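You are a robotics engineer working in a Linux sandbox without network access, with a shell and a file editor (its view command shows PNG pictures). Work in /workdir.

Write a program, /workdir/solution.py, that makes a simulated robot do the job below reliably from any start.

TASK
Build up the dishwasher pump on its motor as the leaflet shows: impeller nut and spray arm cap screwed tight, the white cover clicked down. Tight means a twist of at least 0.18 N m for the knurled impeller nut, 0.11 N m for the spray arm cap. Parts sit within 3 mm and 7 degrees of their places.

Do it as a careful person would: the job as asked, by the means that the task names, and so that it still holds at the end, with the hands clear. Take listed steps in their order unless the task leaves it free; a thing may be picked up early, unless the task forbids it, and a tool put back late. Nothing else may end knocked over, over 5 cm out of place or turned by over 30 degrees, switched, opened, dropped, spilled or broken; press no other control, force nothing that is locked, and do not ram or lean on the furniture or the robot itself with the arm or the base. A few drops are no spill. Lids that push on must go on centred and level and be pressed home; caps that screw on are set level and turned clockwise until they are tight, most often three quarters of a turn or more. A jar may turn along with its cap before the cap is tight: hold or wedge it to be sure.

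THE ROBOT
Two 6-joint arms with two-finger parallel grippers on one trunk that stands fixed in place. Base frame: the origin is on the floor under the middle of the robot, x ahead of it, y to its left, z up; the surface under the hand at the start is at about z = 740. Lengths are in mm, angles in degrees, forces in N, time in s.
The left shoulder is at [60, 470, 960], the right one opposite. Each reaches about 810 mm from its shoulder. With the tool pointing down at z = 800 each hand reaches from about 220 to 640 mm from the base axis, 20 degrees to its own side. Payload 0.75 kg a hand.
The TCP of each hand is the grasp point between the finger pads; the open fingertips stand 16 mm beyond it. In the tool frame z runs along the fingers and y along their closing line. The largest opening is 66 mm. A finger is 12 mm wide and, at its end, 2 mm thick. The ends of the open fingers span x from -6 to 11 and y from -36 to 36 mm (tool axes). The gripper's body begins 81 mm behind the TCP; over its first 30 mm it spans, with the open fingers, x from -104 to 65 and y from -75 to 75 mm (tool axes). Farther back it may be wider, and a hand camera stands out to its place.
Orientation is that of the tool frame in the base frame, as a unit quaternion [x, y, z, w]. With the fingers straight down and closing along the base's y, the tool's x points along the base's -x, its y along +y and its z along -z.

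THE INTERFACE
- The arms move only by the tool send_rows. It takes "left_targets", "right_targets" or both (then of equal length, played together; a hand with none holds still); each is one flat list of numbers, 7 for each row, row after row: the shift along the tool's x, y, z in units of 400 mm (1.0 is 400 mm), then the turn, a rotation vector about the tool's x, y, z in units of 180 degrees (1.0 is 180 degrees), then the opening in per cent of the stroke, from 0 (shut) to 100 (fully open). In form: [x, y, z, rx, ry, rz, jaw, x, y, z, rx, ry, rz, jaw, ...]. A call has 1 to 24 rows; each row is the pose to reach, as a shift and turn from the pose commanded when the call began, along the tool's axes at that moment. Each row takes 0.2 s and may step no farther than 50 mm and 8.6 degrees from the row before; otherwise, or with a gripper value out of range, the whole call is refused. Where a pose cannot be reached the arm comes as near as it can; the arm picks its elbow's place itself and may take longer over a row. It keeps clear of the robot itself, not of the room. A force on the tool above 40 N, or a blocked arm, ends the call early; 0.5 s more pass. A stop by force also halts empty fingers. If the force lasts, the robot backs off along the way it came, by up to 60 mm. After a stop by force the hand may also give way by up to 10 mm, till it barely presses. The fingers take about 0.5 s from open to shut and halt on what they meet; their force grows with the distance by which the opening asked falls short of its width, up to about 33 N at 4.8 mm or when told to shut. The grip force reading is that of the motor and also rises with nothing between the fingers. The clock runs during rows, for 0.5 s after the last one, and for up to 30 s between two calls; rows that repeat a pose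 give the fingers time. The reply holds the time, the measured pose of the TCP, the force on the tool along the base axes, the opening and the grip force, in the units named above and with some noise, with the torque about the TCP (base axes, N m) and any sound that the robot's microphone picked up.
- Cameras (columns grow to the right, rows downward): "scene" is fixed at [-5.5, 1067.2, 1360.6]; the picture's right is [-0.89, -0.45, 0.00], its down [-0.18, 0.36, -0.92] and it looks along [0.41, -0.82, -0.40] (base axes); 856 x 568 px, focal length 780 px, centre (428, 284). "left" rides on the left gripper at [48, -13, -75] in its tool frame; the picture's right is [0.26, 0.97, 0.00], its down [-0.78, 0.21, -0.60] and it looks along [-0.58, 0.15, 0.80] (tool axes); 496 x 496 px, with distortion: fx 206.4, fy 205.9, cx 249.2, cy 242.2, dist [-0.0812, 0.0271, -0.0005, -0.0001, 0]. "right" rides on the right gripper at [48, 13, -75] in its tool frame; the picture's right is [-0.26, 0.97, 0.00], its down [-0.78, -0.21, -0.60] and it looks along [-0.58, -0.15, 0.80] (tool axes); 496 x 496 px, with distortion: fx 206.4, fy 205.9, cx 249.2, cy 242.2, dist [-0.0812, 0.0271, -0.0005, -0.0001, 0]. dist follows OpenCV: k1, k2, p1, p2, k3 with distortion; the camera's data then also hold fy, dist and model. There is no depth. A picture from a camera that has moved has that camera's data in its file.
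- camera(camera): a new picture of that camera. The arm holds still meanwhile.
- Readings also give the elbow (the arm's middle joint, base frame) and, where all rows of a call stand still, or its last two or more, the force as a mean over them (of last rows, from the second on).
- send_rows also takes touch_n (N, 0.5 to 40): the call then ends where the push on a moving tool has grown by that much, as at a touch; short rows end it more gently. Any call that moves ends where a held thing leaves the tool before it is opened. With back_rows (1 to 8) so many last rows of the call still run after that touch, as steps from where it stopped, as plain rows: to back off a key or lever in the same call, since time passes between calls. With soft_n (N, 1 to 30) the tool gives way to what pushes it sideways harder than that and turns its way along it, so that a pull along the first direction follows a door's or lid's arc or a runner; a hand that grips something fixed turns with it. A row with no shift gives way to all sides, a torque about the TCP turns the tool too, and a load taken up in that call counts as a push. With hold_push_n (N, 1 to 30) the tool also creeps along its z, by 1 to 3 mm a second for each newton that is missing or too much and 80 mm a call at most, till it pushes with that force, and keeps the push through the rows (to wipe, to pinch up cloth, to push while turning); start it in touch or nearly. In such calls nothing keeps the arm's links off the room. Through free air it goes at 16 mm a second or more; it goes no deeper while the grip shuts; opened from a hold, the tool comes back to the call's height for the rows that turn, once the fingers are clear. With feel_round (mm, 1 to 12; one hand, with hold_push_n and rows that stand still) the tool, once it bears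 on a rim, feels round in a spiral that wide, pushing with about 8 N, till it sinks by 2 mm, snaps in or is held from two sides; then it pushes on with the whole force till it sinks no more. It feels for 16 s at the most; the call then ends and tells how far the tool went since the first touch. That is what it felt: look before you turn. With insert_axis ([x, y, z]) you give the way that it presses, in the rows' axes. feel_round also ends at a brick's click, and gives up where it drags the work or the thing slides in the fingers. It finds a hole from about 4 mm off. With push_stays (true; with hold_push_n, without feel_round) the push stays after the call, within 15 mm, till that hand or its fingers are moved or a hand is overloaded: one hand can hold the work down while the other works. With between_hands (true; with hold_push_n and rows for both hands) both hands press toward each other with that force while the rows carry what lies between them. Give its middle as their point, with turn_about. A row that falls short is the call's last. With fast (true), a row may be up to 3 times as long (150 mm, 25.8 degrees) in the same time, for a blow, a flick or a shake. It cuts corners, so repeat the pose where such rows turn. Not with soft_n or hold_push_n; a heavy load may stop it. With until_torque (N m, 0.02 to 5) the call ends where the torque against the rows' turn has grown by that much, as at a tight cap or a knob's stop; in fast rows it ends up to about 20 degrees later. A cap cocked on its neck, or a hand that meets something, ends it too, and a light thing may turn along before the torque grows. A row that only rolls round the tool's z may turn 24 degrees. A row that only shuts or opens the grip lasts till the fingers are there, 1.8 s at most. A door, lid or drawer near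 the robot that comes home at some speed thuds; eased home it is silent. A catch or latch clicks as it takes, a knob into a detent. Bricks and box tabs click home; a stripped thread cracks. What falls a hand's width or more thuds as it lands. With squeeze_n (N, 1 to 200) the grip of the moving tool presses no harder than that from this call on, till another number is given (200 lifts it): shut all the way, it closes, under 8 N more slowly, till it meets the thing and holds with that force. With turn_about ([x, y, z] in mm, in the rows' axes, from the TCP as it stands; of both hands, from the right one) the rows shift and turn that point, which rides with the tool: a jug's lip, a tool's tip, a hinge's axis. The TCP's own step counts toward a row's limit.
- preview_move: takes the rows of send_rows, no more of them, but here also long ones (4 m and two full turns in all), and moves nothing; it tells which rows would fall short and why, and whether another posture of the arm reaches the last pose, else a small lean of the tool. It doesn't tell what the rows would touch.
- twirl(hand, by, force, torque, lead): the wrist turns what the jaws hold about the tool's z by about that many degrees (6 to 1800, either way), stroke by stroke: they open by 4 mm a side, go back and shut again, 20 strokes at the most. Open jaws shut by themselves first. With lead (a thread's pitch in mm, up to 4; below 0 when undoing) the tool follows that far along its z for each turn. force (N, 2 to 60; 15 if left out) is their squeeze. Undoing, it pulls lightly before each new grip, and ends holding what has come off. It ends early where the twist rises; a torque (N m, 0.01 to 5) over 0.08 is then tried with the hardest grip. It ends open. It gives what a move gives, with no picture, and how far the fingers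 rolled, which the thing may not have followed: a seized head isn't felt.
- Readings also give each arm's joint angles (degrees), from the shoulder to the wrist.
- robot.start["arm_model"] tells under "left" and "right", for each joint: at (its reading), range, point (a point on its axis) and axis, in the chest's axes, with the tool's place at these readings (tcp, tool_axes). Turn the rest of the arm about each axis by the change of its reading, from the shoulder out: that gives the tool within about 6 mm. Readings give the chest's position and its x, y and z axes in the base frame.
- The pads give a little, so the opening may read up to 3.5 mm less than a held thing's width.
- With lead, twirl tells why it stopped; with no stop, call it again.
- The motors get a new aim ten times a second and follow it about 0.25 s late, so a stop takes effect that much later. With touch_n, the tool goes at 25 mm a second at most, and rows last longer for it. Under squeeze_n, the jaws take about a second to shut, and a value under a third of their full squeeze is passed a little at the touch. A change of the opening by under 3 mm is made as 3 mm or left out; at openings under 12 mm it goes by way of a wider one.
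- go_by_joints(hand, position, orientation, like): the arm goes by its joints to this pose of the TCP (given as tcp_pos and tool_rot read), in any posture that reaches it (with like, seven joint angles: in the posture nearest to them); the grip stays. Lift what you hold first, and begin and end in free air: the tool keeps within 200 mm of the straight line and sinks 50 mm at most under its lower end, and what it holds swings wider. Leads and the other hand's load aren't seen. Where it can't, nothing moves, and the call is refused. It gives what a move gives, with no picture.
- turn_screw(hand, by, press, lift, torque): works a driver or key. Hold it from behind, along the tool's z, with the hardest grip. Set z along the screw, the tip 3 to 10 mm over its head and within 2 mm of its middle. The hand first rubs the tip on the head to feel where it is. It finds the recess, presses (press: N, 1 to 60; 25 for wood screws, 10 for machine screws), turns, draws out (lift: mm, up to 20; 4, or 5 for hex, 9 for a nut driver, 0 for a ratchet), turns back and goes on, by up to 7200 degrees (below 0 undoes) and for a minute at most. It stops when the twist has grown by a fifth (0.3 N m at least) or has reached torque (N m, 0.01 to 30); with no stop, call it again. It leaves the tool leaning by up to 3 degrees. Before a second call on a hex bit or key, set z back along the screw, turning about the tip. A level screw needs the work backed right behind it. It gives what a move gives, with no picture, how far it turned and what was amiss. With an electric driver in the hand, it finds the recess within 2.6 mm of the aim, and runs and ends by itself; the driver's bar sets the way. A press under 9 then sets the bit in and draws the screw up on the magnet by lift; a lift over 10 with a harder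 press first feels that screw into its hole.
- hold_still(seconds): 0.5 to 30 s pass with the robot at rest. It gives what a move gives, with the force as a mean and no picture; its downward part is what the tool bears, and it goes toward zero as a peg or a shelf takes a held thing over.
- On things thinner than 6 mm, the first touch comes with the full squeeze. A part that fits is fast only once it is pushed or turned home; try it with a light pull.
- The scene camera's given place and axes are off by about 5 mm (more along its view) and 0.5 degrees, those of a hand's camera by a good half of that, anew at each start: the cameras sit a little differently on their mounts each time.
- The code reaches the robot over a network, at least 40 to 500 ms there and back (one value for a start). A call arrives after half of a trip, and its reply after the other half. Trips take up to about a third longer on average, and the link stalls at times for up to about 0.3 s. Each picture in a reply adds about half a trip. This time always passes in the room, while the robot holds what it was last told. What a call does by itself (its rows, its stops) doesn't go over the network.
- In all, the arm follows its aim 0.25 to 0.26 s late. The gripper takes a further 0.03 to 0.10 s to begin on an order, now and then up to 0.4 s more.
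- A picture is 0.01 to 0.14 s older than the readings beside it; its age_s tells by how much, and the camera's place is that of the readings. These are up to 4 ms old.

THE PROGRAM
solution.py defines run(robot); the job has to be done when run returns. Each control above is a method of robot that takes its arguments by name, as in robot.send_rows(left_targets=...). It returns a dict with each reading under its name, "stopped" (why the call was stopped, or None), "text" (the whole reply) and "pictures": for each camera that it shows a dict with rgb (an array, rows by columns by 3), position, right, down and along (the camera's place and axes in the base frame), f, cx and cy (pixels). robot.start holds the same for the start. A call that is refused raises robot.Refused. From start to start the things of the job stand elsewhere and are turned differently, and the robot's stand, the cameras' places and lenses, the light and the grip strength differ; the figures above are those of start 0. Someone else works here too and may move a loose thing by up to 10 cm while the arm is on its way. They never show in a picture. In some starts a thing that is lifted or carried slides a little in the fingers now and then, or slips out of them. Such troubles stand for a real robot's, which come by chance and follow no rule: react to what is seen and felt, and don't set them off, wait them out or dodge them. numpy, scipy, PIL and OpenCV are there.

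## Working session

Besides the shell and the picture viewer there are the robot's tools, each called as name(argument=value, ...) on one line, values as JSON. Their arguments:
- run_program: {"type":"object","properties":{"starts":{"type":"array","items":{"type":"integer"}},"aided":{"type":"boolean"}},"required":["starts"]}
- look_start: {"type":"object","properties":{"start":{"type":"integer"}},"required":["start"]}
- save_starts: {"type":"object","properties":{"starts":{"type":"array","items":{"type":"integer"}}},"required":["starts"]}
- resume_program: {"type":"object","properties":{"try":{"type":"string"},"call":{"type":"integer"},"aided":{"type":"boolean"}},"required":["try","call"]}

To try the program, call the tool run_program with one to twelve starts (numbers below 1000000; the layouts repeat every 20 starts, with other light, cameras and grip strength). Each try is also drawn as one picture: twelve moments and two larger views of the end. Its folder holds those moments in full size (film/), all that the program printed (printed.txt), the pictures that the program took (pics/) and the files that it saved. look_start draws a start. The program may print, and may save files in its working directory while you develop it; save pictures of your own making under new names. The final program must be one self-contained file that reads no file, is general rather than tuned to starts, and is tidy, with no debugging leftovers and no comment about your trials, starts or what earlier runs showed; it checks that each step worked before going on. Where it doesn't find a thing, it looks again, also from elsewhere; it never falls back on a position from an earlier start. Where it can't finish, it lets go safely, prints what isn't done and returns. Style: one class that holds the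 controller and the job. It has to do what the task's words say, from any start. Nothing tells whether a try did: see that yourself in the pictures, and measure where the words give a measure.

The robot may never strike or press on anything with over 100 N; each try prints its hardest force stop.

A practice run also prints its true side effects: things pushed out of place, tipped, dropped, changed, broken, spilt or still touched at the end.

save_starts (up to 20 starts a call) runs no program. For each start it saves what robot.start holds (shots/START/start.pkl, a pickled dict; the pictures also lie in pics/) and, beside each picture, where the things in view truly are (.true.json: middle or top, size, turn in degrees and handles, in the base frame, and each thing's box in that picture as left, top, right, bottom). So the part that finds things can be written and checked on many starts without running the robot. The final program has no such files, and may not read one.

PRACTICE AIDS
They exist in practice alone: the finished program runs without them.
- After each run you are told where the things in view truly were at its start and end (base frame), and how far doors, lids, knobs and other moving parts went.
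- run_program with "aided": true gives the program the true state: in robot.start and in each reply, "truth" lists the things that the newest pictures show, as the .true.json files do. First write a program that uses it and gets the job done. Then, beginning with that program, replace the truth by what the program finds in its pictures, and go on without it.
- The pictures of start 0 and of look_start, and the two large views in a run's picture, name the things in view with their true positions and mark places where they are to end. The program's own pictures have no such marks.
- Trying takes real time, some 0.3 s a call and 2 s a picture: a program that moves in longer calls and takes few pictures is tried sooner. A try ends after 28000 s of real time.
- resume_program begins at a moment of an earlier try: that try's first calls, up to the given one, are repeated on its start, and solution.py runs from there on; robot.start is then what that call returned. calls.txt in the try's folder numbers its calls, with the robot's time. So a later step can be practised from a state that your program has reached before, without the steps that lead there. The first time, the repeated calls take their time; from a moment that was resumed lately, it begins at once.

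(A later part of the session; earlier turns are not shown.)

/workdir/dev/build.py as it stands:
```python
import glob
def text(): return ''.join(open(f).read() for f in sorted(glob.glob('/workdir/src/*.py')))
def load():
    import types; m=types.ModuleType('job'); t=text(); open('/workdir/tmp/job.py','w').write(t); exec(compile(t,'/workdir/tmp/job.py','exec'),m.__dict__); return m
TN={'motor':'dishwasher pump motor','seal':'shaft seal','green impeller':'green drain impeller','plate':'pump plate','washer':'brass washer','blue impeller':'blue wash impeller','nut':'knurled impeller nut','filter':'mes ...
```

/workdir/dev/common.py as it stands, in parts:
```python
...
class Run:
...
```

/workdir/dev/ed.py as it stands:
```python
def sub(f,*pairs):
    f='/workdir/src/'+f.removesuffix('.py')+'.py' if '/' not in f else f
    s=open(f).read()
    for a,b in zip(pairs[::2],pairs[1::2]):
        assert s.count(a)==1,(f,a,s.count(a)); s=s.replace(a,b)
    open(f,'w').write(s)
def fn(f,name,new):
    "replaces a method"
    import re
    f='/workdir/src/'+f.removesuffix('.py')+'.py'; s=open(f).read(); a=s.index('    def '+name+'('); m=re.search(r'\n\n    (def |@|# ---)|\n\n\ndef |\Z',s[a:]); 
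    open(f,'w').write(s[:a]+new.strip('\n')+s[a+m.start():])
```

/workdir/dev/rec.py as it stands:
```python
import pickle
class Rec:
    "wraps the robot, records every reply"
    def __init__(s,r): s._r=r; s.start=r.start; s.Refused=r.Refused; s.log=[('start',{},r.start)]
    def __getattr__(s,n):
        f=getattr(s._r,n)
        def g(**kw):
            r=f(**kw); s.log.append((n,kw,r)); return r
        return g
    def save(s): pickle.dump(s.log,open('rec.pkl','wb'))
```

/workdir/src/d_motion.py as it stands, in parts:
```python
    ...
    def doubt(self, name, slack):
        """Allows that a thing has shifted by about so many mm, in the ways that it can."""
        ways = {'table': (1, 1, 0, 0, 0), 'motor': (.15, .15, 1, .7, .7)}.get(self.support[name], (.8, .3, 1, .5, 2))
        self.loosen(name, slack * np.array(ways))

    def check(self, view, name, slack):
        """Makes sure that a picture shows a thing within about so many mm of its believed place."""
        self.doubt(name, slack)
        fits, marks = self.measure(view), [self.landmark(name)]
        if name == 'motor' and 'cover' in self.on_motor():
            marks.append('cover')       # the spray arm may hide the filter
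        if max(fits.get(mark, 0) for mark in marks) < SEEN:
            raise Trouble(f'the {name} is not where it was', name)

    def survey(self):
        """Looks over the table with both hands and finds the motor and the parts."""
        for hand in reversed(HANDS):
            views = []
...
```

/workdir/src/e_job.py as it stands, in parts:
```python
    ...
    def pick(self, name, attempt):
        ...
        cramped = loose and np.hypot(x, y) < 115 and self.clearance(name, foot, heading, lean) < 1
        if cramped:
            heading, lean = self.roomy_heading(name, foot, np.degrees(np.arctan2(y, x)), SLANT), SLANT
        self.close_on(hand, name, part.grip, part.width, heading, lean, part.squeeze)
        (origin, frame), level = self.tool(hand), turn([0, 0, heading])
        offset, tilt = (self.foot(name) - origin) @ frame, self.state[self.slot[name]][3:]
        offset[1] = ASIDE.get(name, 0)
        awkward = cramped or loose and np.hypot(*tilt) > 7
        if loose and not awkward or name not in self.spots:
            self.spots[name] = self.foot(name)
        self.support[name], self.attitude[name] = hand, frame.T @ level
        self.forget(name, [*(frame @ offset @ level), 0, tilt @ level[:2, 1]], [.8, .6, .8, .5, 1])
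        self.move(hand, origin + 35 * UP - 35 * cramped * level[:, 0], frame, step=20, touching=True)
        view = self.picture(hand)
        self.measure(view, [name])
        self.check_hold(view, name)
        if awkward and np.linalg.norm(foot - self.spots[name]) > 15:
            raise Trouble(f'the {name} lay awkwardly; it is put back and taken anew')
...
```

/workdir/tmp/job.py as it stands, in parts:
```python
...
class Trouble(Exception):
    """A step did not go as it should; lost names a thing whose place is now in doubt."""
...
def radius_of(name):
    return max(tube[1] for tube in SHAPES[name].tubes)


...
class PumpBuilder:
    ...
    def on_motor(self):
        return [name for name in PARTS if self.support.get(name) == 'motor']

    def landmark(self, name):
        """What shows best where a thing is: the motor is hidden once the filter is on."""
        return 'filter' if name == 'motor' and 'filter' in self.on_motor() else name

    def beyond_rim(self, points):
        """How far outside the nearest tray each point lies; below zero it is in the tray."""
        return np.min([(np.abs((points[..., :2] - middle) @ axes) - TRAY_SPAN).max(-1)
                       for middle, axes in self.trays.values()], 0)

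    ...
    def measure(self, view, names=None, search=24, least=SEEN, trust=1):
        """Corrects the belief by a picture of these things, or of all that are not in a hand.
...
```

```bash
cd /workdir && cat dev/harness.py dev/stub.py dev/t35.py dev/sum.sh dev/part.sh; awk 'length>120 {print FILENAME": "FNR}' src/*.py
```

```text
"practice harness: logs, compares with the truth where there is one"
import sys, pickle, traceback, time; sys.path[:0]=['/workdir/dev']
import numpy as np, build
from build import TN
from rec import Rec
np.set_printoptions(precision=1,suppress=True,linewidth=200)
J=build.load()
class B(J.PumpBuilder):
    out=None; verbose=False
    def say(s,*a): print(f"[{len(s.robot.log)-1}]",*a,file=s.out,flush=True)
    def truth(s,name):
        T=[t for t in (s.robot.log[-1][2].get('truth') or []) if t['name']==TN[name]]
        if not T: return None
        return min(T,key=lambda t:np.linalg.norm(np.r_[t['centre'][:2],t['foot_top_z'][0]]-s.foot(name)))
    def show(s,name,hand='left'):
        if name not in s.support: return name+' lost'
        p,R=s.pose(name); m=s.foot('motor') if 'motor' in s.support else np.zeros(3); t=s.truth(name); tm=s.truth('motor') if 'motor' in s.support else None
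        if name=='motor': m=np.zeros(3); tm=dict(centre=[0,0])
        o="%.1f %.1f %.1f t%.1f"%(*(p-m)[:2],p[2]-740,np.degrees(np.arccos(R[2,2])))
        if t and tm: o+=f" ({t['centre'][0]-tm['centre'][0]:.0f} {t['centre'][1]-tm['centre'][1]:.0f} {t['foot_top_z'][0]-740:.0f} t{t['tilt']})"
        return o
    def picture(s,hand):
        s.flush(); v=super().picture(hand); v.call=len(s.robot.log)-1; s.pending=v; return v
    def flush(s):
        v=s.pending; s.pending=None
        if v is None or not s.cur or s.cur not in s.support: return
        f=lambda n:('%.2f'%s.fit_of(v,n))[1:] if n in s.support else '-'
        s.say(' ',s.show(s.cur),f(s.cur),'m'+f(s.landmark('motor')),'g%.1f'%s.gap(v.hand),'Fz%.0f'%s.reply[v.hand+'_contact_force'][2],*s.notes); s.notes=[]
        s.snaps[v.call]=(s.state.copy(),dict(s.support),dict(s.attitude),v.hand,v.joints,v.gap,s.cur)
    def follow(s,view,name):
        p=s.foot(name); f0=s.fit_of(view,name); f=super().follow(view,name)
        if (p!=s.foot(name)).any(): s.notes.append(f'SHIFT{s.foot(name)-p}{f0:.2f}>{f:.2f}')
        return f
    def call(s,control,**k):
        s.flush(); r=super().call(control,**k); h=[l for l in s.reply['text'].splitlines() if 'heard' in l or 'short' in l or 'reach' in l]
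        if r or h: s.say('  STOP',(r or '')[:110],h)
        s.states[len(s.robot.log)-1]=s.dump()
        if s.verbose and s.cur:
            hd=k.get('hand') or ('left' if 'left_targets' in k else 'right'); t=s.truth(s.cur); s.say('      ',control[:4],s.reply[hd+'_tcp_pos'],s.reply[hd+'_contact_force'],s.reply[hd+'_wrist_torque'],s.gap(hd),t and (t['centre'],t['foot_top_z'],t['tilt'],t['yaw']))
        return r
    def send(s,hand,rolls,**k):
        q=s.arms[hand].joints[5]; r=super().send(hand,rolls,**k)
        if 'until_torque' in k: s.say('   stroke',round(s.arms[hand].joints[5]-q),'T',s.reply[hand+'_wrist_torque'],'F',s.reply[hand+'_contact_force'],s.tool(hand)[0]-s.foot('motor'),'gap',s.gap(hand),'yaw',(s.truth(s.cur) or {}).get('yaw'))
        elif k: s.say('   shut',s.gap(hand),'tool miss',s.tool(hand)[0]-s.goal,'F',s.reply[hand+'_contact_force'])
        return r
    def move(s,hand,place,axes,**k):
        s.goal=place; super().move(hand,place,axes,**k); s.misses.append((len(s.robot.log)-1,hand,k,(s.tool(hand)[0]-place)@J.turn([0,0,J.bearing(hand,place)]),s.arms[hand].trim.copy(),J.stretch(hand,place,axes)))
    def dump(s):
        d={k:v for k,v in s.__dict__.items() if k not in('robot','reply','out','snaps','states','last_view','arms','misses','pending','notes')}
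        d['arms']={h:{k:(None if k=='last_view' else v) for k,v in vars(a).items()} for h,a in s.arms.items()}
        return pickle.dumps(d)
    def restore(s,run,call):
        d=pickle.loads(pickle.load(open(f'/workdir/runs/{run}/dbg.pkl','rb'))['states'][call]); d['arms']={h:J.Record(**a) for h,a in d['arms'].items()}; s.__dict__.update(d)
def traced(name):
    def f(s,*a,**k):
        s.flush()
        if name=='lower': s.notes.append(f'->{a[1]:.0f}')
        elif name in('bring_motor','best_stand') or name=='click_down' and s.clicked: pass
        elif name=='close_on': s.say(name,a[0],'head %.0f lean %.0f'%(a[4],a[5]))
        elif name not in('cover_offset','let_go','insert','fit','recover'): s.say(name,*[x if not isinstance(x,float) else round(x,1) for x in a if isinstance(x,(str,int,float))])
        if name in('pick','screw'): s.cur=a[0]
        if name in('centre_cover','click_down'): s.cur='cover'
        if name=='search' or name=='close_on' and s.cur!='cover': s.cur=a[name=='close_on']
        try: r=getattr(J.PumpBuilder,name)(s,*a,**k)
        except J.Trouble as e:
            if not hasattr(e,'said'): e.said=1; s.flush(); s.say('TROUBLE',e); print(len(s.robot.log)-1,end=' ')
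            raise
        s.flush()
        if name=='roll': s.say('   q6',s.arms[a[0]].joints[5].round(),s.reply[a[0]+'_wrist_torque'],s.reply[a[0]+'_contact_force'],s.tool(a[0])[0]-s.foot('motor'),s.show(s.cur))
        if name=='best_stand' and np.linalg.norm(r-s.foot('motor'))>8: s.say('drag',s.foot('motor'),'->',r)
        if name in('centre_cover','press_cover'): s.say('   cover',s.show('cover'))
        if name=='search': s.say('found',s.show(a[0]))
        if name=='pick' and a[0]=='spray arm': s.say('blade',s.blade)
        return r
    setattr(B,name,f)
for n in 'survey search close_on pick let_go best_stand bring_motor insert lower check_seat press_cover click_down centre_cover screw roll put_back recover fit'.split():
    if hasattr(J.PumpBuilder,n): traced(n)
def make(robot,call=None):
    r=Rec(robot)
    if call is None: b=B(r)
    else: r.log=[('-',{},{})]*call+r.log; b=B.__new__(B); b.robot=r; b.reply=r.start
    b.out=open('trace.txt','w'); b.cur=None; b.snaps={}; b.pending=None; b.notes=[]; b.misses=[]; b.states={}; return b
def finish(b):
    b.flush(); b.robot.save(); pickle.dump(dict(snaps=b.snaps,misses=b.misses,states=b.states,mounts={h:a.mount for h,a in b.arms.items()}),open('dbg.pkl','wb')); print('calls',len(b.robot.log),'clock',b.reply['clock'],'cpu',round(time.process_time()))
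def run(robot,job=None,call=None):
    b=make(robot,call)
    try: (job or B.run)(b)
    except J.Trouble: pass
    except Exception: print(traceback.format_exc()[-900:])
    finally: finish(b)

def resume(robot,run_,call,prepare=None,attempts=3,done=(),state=None):
    "goes on with the job from the belief that an earlier try had after that call"
    def job(b):
        b.restore(run_,state or call); skip=list(b.done)+list(done); b.done=[]; J.ATTEMPTS=attempts; b.states[call]=b.dump()
        sv=B.survey; B.survey=lambda s:setattr(B,'survey',sv); real=B.complete; B.complete=lambda s,n: s.done.append(n) if n in skip else real(s,n)
        if prepare: prepare(b)
        b.run()
    run(robot,job,call)
import sys; sys.path.insert(0,'/workdir/dev'); import harness
harness.J.ATTEMPTS=4
from harness import run
import pickle,glob,sys,numpy as np,re
for d in sorted(glob.glob('/workdir/runs/0[56]*/')):
    try: L=pickle.load(open(d+'rec.pkl','rb'))
    except Exception: continue
    out=[];G=[]
    for i,(c,k,r) in enumerate(L):
        if c=='send_rows' and k.get('until_torque')==.21:
            h='left' if 'left_targets' in k else 'right'; p=L[i-1][2]
            G.append(p.get(h+'_grasp_force',0)); firm=k[h+'_targets'][5]<3/180
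            st=r['stopped'] or ''; s='T' if 'torque' in st else 'L' if 'left the' in st else '-'
            row=re.search(r'row (\d+)',st)
            if s!='-' or firm or r[h+'_finger_gap']<23.5: out.append(('f' if firm else '')+s+(row.group(1) if row and firm else '')+('(%.0f)'%r[h+'_finger_gap'] if r[h+'_finger_gap']<23.5 else ''))
    if G: print(d[14:-1],h[0],'%.1f'%np.median(G),' '.join(out))
#!/bin/bash
# headline of runs: troubles with context, screw strokes
for d in "$@"; do echo "== $d"; f=/workdir/runs/$d/trace.txt; grep -E 'drag|TROUBLE|found|centre_cover|put_back|pop|SHIFT|thud|crack|search' $f | sed 's/; the commanded pose is now the measured on.\?//' | cut -c1-130; grep stroke $f | sed -E 's/.*stroke (-?[0-9]+) .*yaw (.*)/\1:\2/; s/\.0$//; s/:None//' | tr '\n' ' '; echo; done
#!/bin/bash
awk -F'[][]' -v a=$2 -v b=$3 '$2>=a && $2<=b' /workdir/runs/$1/trace.txt | sed 's/; the commanded pose is now the measured on.\?//' | cut -c1-${4:-125}
```

```bash
cd /workdir && export OMP_NUM_THREADS=1 && python3 dev/t35.py | tail -34; dev/sum.sh 066_start134 066_start137 066_start138 066_start133 066_start124 | cut -c1-260 | grep -v SHIFT | tail -70
```

```text
054_start77 l 33.0 T fT5 fT4
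054_start81 l 32.8 T fT3 fT4
057_start79 l 32.7 T fT4 fT3
057_start80 r 32.9 T fT3 fT3
057_start84 l 33.0 T fT3 fT4
057_start89 r 32.9 T fT3 fT3
057_start91 r 33.0 T fT3 fT3
057_start93 r 32.8 T(22) f-(21) T(22) f-(22) T(22) fT24(22) f-(22) T(22) f-(22) T(22) f-(22) T(22) f-(22) T(23) f-(22) T(23) f-(22) T(23) f-(23) T(22)
057_start98 r 32.8 T fT3 fT3
060_start904 l 32.8 T f-(16) T f-(16) L(0) L(0) L(0) T fT4 fT4
060_start908 l 32.9 T fT7 fT10
060_start910 r 31.1 T fT8 fT10
060_start921 l 33.0 T fT3 fT3
060_start93 r 33.0 T fT3 fT3
060_start932 r 28.0 T fT13 fT3
060_start935 l 33.0 T fT4 fT3
060_start94 l 32.9 T fT8 fT8
063_start100 r 33.0 T(23) fT3 fT3
063_start102 r 30.9 T fT11 fT3
063_start105 r 33.1 T fT3 fT3
063_start107 l 33.0 T fT8 fT8
063_start111 r 27.8 T fT10 fT4
063_start116 l 33.2 T fT3 fT3
063_start119 l 30.9 T fT3 fT3
063_start921 l 33.0 T fT8 fT9
064_start124 l 32.9 T fT11 fT4
064_start128 l 29.0 T fT3 fT3
065_start1 l 28.8 T fT9 fT9
065_start111 r 28.1 T fT10 fT4
065_start116 l 32.9 T fL14(0) fL20(0) fT4 fT11(23) T(22) fT4 fL14(0) fT4
065_start63 l 32.9 T fT4 fT4
066_start124 l 32.8 T fT4 fT3
066_start133 r 33.0 T fT3 fT3
066_start134 l 33.0 T fT4 fT4
[657] TROUBLE dropped
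[657] search nut
[663] found 64.8 49.1 0.0 t0.0 (65 49 0 t0)
[677] TROUBLE a move was refused: it found no way there; nothing moved
[690] TROUBLE a move was refused: it found no way there; nothing moved
[1033]   STOP  ['heard: thud']
[1038] TROUBLE dropped
[1038] search lower ring
[1044] found -51.5 -86.0 -0.0 t0.0 (-51 -87 0 t0)
[1054] TROUBLE the lower ring is not where it was
[1058] search lower ring
[1063] found -49.0 -87.6 -0.0 t0.0 (-51 -87 0 t0)
[1073] TROUBLE the lower ring is not where it was
[1077] search lower ring
[1082] found -49.0 -87.6 0.0 t0.0 (-51 -87 0 t0)
[1092] TROUBLE the lower ring is not where it was
[1096] search lower ring
[1101] found -49.1 -87.6 -0.0 t0.0 (-51 -87 0 t0)
[1123] TROUBLE the lower ring lay awkwardly; it is put back and taken anew
[1124] put_back lower ring
287:22 287:97 287:168 287:-114 288:-45 288:36 288:107 197:-82 3:-82 5:-83 2:-83 5:-84 
== 066_start124
[31] drag [586.4 109.8 740. ] -> [393.1  52.  740. ]
[123] TROUBLE dropped
[123] search seal
[127] found 146.7 187.5 4.0 t0.0 (146 188 4 t22)
[132] TROUBLE the seal is not where it was
[134] search seal
[138] found 124.0 207.7 4.0 t0.0 (124 208 4 t0)
[215] TROUBLE dropped
[215] search green impeller
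[219] found 63.4 83.4 -0.0 t0.0 (63 84 0 t0)
[304] TROUBLE dropped
[304] search plate
[308] found 141.9 166.6 -0.0 t0.0 (141 168 -4 t13)
[383]   STOP  ['heard: thud']
[388] TROUBLE dropped
[388] search washer
[394] found 47.0 63.4 -0.0 t0.0 (46 64 0 t0)
[416] TROUBLE the washer lay awkwardly; it is put back and taken anew
[417] put_back washer
[440] search washer
[445] found 93.7 221.1 4.0 t0.0 (93 221 4 t0)
[519]   STOP  ['heard: thud']
[524] TROUBLE dropped
[524] search blue impeller
[528] found -33.4 102.3 -0.0 t0.0 (-34 103 0 t0)
[595]   STOP  ['heard: thud']
[600] TROUBLE dropped
[600] search nut
[606] found 41.8 75.3 0.0 t0.0 (41 76 0 t0)
[626] TROUBLE the nut lay awkwardly; it is put back and taken anew
[627] put_back nut
[650] search nut
[654] found 258.1 250.7 4.0 t0.0 (257 251 4 t0)
[969]   STOP  ['heard: thud']
[974] TROUBLE dropped
[974] search lower ring
[980] found -48.7 -89.5 -0.0 t0.0 (-50 -90 -2 t22)
[986] TROUBLE the lower ring is not where it was
[989] search lower ring
[995] found -48.7 -89.5 -0.0 t0.0 (-50 -90 -2 t22)
[1001] TROUBLE the lower ring is not where it was
[1004] search lower ring
[1008] found -48.8 -89.5 -0.0 t0.0 (-50 -90 -2 t22)
[1014] TROUBLE the lower ring is not where it was
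[1017] search lower ring
[1021] found -48.7 -89.3 -0.0 t0.0 (-50 -90 -2 t22)
[1032] TROUBLE the lower ring is not where it was
287:-4 287:68 287:144 287:-143 287:-65 287:8 287:84 192:-101 5:-106 2:-108 3:-108 2:-109 
```

```bash
cd /workdir && export OMP_NUM_THREADS=1 && dev/part.sh 066_start133 1040 1125 | head -50; rm -f tmp/s.png; python3 dev/show.py 066_start133 1050 1054 1069 1073 2>&1 | tail -3; cat dev/show.py | head -30
```

```text
[1044]   -51.5 -86.0 -0.0 t0.0 (-51 -87 0 t0) .54 m.61 g65.8 Fz1
[1044] found -51.5 -86.0 -0.0 t0.0 (-51 -87 0 t0)
[1044] LIES lower ring ([495.0, -227.0, 748.0], [744.0, 752.0], 0) ([347.0, -137.0, 744.0], [740.0, 748.0], 0)
[1044] pick lower ring 1
[1044] close_on right head 59 lean 40
[1049]   -56.5 -85.0 -2.0 t0.6 (-51 -87 0 t0) .73 m.11 g65.8 Fz2
[1054]   -56.7 -84.9 -1.5 t0.6 (-51 -87 0 t0) .14 m.40 g59.8 Fz2
[1054] TROUBLE the lower ring is not where it was
[1058] search lower ring
[1063]   -49.0 -87.6 -0.0 t0.0 (-51 -87 0 t0) .56 m.64 g65.8 Fz-1
[1063] found -49.0 -87.6 -0.0 t0.0 (-51 -87 0 t0)
[1063] LIES lower ring ([495.0, -227.0, 748.0], [744.0, 752.0], 0) ([347.0, -137.0, 744.0], [740.0, 748.0], 0)
[1063] pick lower ring 2
[1063] close_on right head 61 lean 40
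[1068]   -54.9 -85.5 -0.1 t0.4 (-51 -87 0 t0) .74 m.40 g65.8 Fz1
[1073]   -55.1 -87.8 -0.6 t0.8 (-51 -87 0 t0) .26 m.43 g59.8 Fz2
[1073] TROUBLE the lower ring is not where it was
[1077] search lower ring
[1082]   -49.0 -87.6 0.0 t0.0 (-51 -87 0 t0) .56 m.63 g65.8 Fz-2
[1082] found -49.0 -87.6 0.0 t0.0 (-51 -87 0 t0)
[1082] LIES lower ring ([495.0, -227.0, 748.0], [744.0, 752.0], 0) ([347.0, -137.0, 744.0], [740.0, 748.0], 0)
[1082] pick lower ring 3
[1082] close_on right head 61 lean 40
[1087]   -55.6 -85.3 -1.6 t0.6 (-51 -87 0 t0) .74 m.13 g65.8 Fz1
[1092]   -55.7 -84.9 -1.1 t0.6 (-51 -87 0 t0) .20 m.40 g59.8 Fz1
[1092] TROUBLE the lower ring is not where it was
[1096] search lower ring
[1101]   -49.1 -87.6 -0.0 t0.0 (-51 -87 0 t0) .55 m.62 g65.8 Fz-1
[1101] found -49.1 -87.6 -0.0 t0.0 (-51 -87 0 t0)
[1101] LIES lower ring ([495.0, -227.0, 748.0], [744.0, 752.0], 0) ([347.0, -137.0, 744.0], [740.0, 748.0], 0)
[1101] pick lower ring 4
[1101] close_on right head 61 lean 40
[1106]   -54.7 -85.4 -0.2 t0.6 (-51 -87 0 t0) .74 m.40 g65.8 Fz1
[1111]   -50.7 -86.1 0.1 t0.4 (-51 -87 0 t0) .65 m.39 g59.8 Fz0
[1119]    shut 38.0 tool miss [0.9 2.2 2.1] F [-0.6, 0.6, -0.4]
[1123]   -68.5 -116.2 34.0 t0.6 (-69 -116 33 t1) .63 m.30 g38.0 Fz-3
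[1123] TROUBLE the lower ring lay awkwardly; it is put back and taken anew
[1124] put_back lower ring
    h=s.L[call][1]['camera']
      ~~~~~~~~~~~~^^^^^^^^^^
KeyError: 'camera'
from common import *
R=Run(sys.argv[1]); ims=[]; lab=[]; raw='raw' in sys.argv
for c in [int(a) for a in sys.argv[2:] if a.isdigit()]:
    v=R.view(c); b=R.b; names=[n for n in b.support if np.linalg.norm(b.foot(n)-b.lens(v)[0])<300]
    im=overlay(b,v,[] if raw else names,2)[:860]; im=((im/255.)**.75*255).astype(np.uint8)
    ims.append(cv2.resize(im[::-1,::-1],None,fx=.66,fy=.66,interpolation=cv2.INTER_AREA)); lab.append(c)
sheet(ims,min(3,len(ims)),'/workdir/tmp/s.png',lab)
```

```bash
cd /workdir && export OMP_NUM_THREADS=1 && grep -n camera runs/066_start133/calls.txt | awk -F: '$1>1040 && $1<1115' | cut -c1-80; rm -f tmp/s.png; cd dev; python3 - <<'E'
from common import *
R=Run('066_start133')
print([c for c in range(1040,1115) if R.L[c][0]=='camera'])
E
```

```text
1042:1042 1012.5 s camera
1044:1044 1014.4 s camera
1049:1049 1020.7 s camera
1054:1054 1024.9 s camera
1063:1063 1034.9 s camera
1068:1068 1041.5 s camera
1073:1073 1045.7 s camera
1082:1082 1056.1 s camera
1087:1087 1062.7 s camera
1092:1092 1066.8 s camera
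1101:1101 1077.2 s camera
1106:1106 1083.8 s camera
1111:1111 1087.8 s camera
[1042, 1044, 1049, 1054, 1063, 1068, 1073, 1082, 1087, 1092, 1101, 1106, 1111]
```

```bash
cd /workdir/dev && export OMP_NUM_THREADS=1 && sed -n 1,60p common.py; python3 show.py 066_start133 1044 1049 1054 2>&1 | tail -3
```

```text
import sys; sys.path[:0]=['/workdir/dev','/workdir/tools']
from build import *; from logv import *; import time, types, cv2
J=load(); np.set_printoptions(precision=2,suppress=True,linewidth=170)
def survey(s):
    P=rec(f'017_start{s}'); S=pickle.load(open(f'/workdir/runs/017_start{s}/rec.pkl','rb'))[0][2]
    b=J.PumpBuilder(types.SimpleNamespace(start=S)); V=[]; T={}
    for p in P:
        b.reply=p['last']; V.append(b.view_of(p['hand'],p))
        for t in p['truth'] or []: T[(t['name'],tuple(t['centre']))]=t
    for h in J.HANDS: b.calibrate_mount([v for v in V if v.hand==h][:3])
    G={n:[np.r_[t['centre'][:2],t['foot_top_z'][0],t['yaw']] for t in T.values() if t['name']==TN[n]] for n in TN}
    return b,V,G
def overlay(b,v,names,scale=2,poses=None):
    im=cv2.resize(np.clip(v.image,0,255).astype(np.uint8),None,fx=scale,fy=scale,interpolation=cv2.INTER_CUBIC)
    for n in names:
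        o=b.outline(v,n)
        if len(o.points):
            for u in b.draw(v,n,o).pixels: cv2.circle(im,tuple((((u+.5)*scale-.5)*16).astype(int)),12,(255,0,255),-1,cv2.LINE_AA,4)
    return im
def crop(b,v,n,size=300,marks=True,pose=None,pad=1.15):
    o=b.outline(v,n)
    if len(o.points)<3: return np.zeros((size,size,3),np.uint8)
    uv=b.draw(v,n,o).pixels; lo=uv.min(0);hi=uv.max(0);c=(lo+hi)/2;s=max(hi-lo)/2*pad+5; k=size/(2*s); org=c-s
    M=np.array([[1/k,0,org[0]-.5+.5/k],[0,1/k,org[1]-.5+.5/k]])
    im=cv2.warpAffine(np.clip(v.image,0,255).astype(np.uint8),M,(size,size),flags=cv2.INTER_CUBIC|cv2.WARP_INVERSE_MAP)
    if J.SHAPES[n].colour=='black': im=((im/255.)**.6*255).astype(np.uint8)
    if marks:
        for u in uv: cv2.circle(im,tuple((((u-org+.5)*k-.5)*16).astype(int)),14,(255,0,255),-1,cv2.LINE_AA,4)
    return im[::-1,::-1]
class Run:
    def __init__(s,run):
        s.L=pickle.load(open(f'/workdir/runs/{run}/rec.pkl','rb')); s.D=pickle.load(open(f'/workdir/runs/{run}/dbg.pkl','rb'))
        s.b=J.PumpBuilder.__new__(J.PumpBuilder)
    def view(s,call,after=True):
        b=s.b; k=max(c for c in s.D['states'] if c<call); d=pickle.loads(s.D['states'][k]); d['arms']={h:J.Record(**a) for h,a in d['arms'].items()}; b.__dict__.update(d); b.reply=s.L[k][2]
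        h=s.L[call][1]['camera']
        if after and call in s.D['snaps']: st,b.support,b.attitude,_,_,_,s.cur=s.D['snaps'][call]; b.state=st.copy()
        return b.view_of(h,s.L[call][2]['pictures'][h])
    def truth(s,call,n): return [t for t in s.L[call][2].get('truth') or [] if t['name']==TN[n]]
```

View /workdir/tmp/s.png

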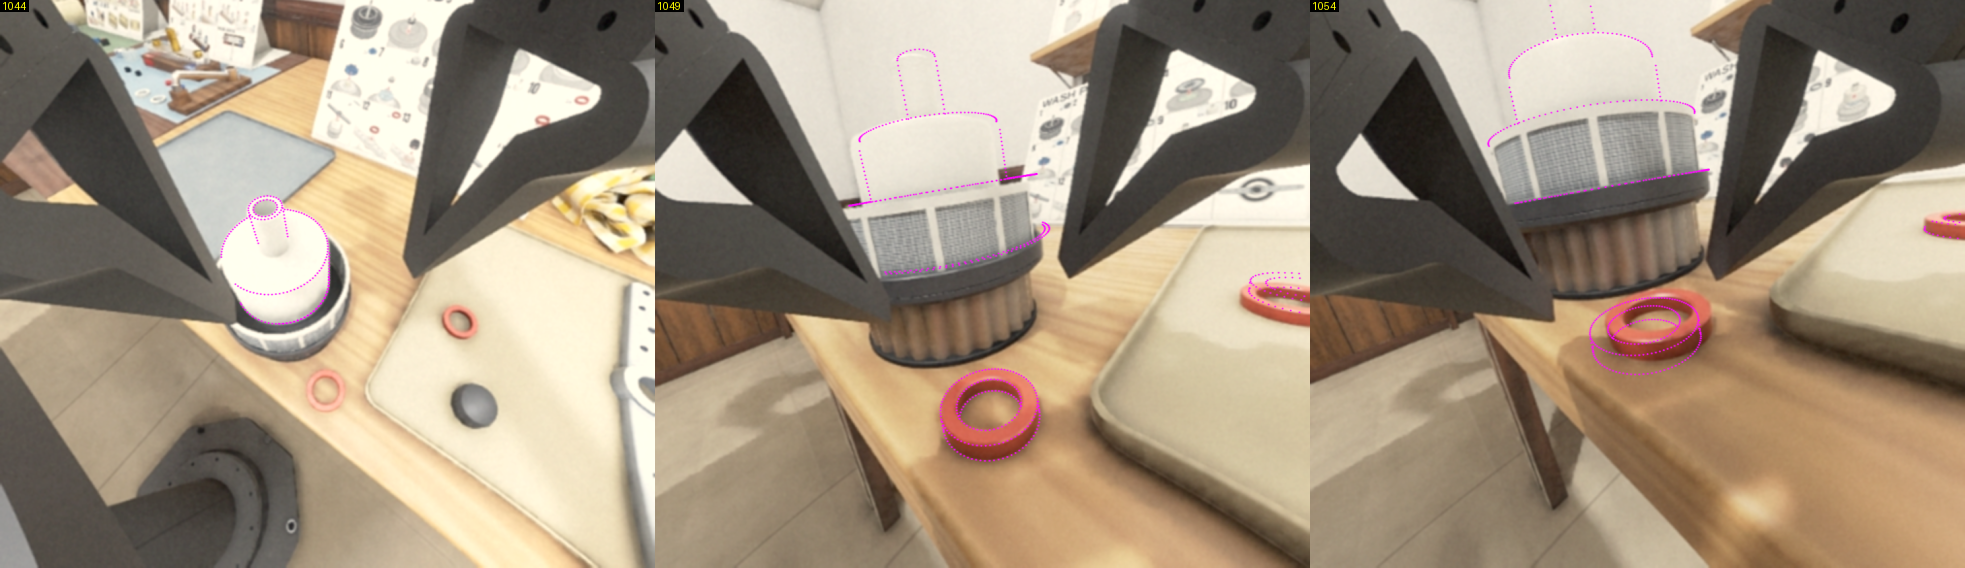

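```bash
cd /workdir/dev && export OMP_NUM_THREADS=1 && python3 - <<'E'
from ed import *
fn('d_motion','check','''    def check(self, view, name, slack):
        """Makes sure that a picture shows a thing near its believed place, likely within so many mm."""
        marks = [self.landmark(name)]
        if name == 'motor' and 'cover' in self.on_motor():
            marks.append('cover')       # the spray arm may hide the filter
        for spread in sorted({slack, 4}):
            self.doubt(name, spread)
            fits = self.measure(view)
            if max(fits.get(mark, 0) for mark in marks) >= SEEN:
                return
        raise Trouble(f'the {name} is not where it was', name)
''')
sub('e_job','''        if loose and not awkward or name not in self.spots:
''','''        by_rim = abs(self.beyond_rim(foot)) < radius_of(name) + 4
        if loose and not awkward and not by_rim or name not in self.spots:
''')
E
cd .. && grep -n "def check" -A14 src/d_motion.py | head -20; grep -n "by_rim" -B3 -A6 src/e_job.py; dev/mk.sh final
```

```text
131:    def check(self, view, name, slack):
132-        """Makes sure that a picture shows a thing near its believed place, likely within so many mm."""
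133-        marks = [self.landmark(name)]
134-        if name == 'motor' and 'cover' in self.on_motor():
135-            marks.append('cover')       # the spray arm may hide the filter
136-        for spread in sorted({slack, 4}):
137-            self.doubt(name, spread)
138-            fits = self.measure(view)
139-            if max(fits.get(mark, 0) for mark in marks) >= SEEN:
140-                return
141-        raise Trouble(f'the {name} is not where it was', name)
142-
143-    def survey(self):
144-        """Looks over the table with both hands and finds the motor and the parts."""
145-        for hand in reversed(HANDS):
90-        offset, tilt = (self.foot(name) - origin) @ frame, self.state[self.slot[name]][3:]
91-        offset[1] = ASIDE.get(name, 0)
92-        awkward = cramped or loose and np.hypot(*tilt) > 7
93:        by_rim = abs(self.beyond_rim(foot)) < radius_of(name) + 4
94:        if loose and not awkward and not by_rim or name not in self.spots:
95-            self.spots[name] = self.foot(name)
96-        self.support[name], self.attitude[name] = hand, frame.T @ level
97-        self.forget(name, [*(frame @ offset @ level), 0, tilt @ level[:2, 1]], [.8, .6, .8, .5, 1])
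98-        self.move(hand, origin + 35 * UP - 35 * cramped * level[:, 0], frame, step=20, touching=True)
99-        view = self.picture(hand)
100-        self.measure(view, [name])
1518 solution.py
```

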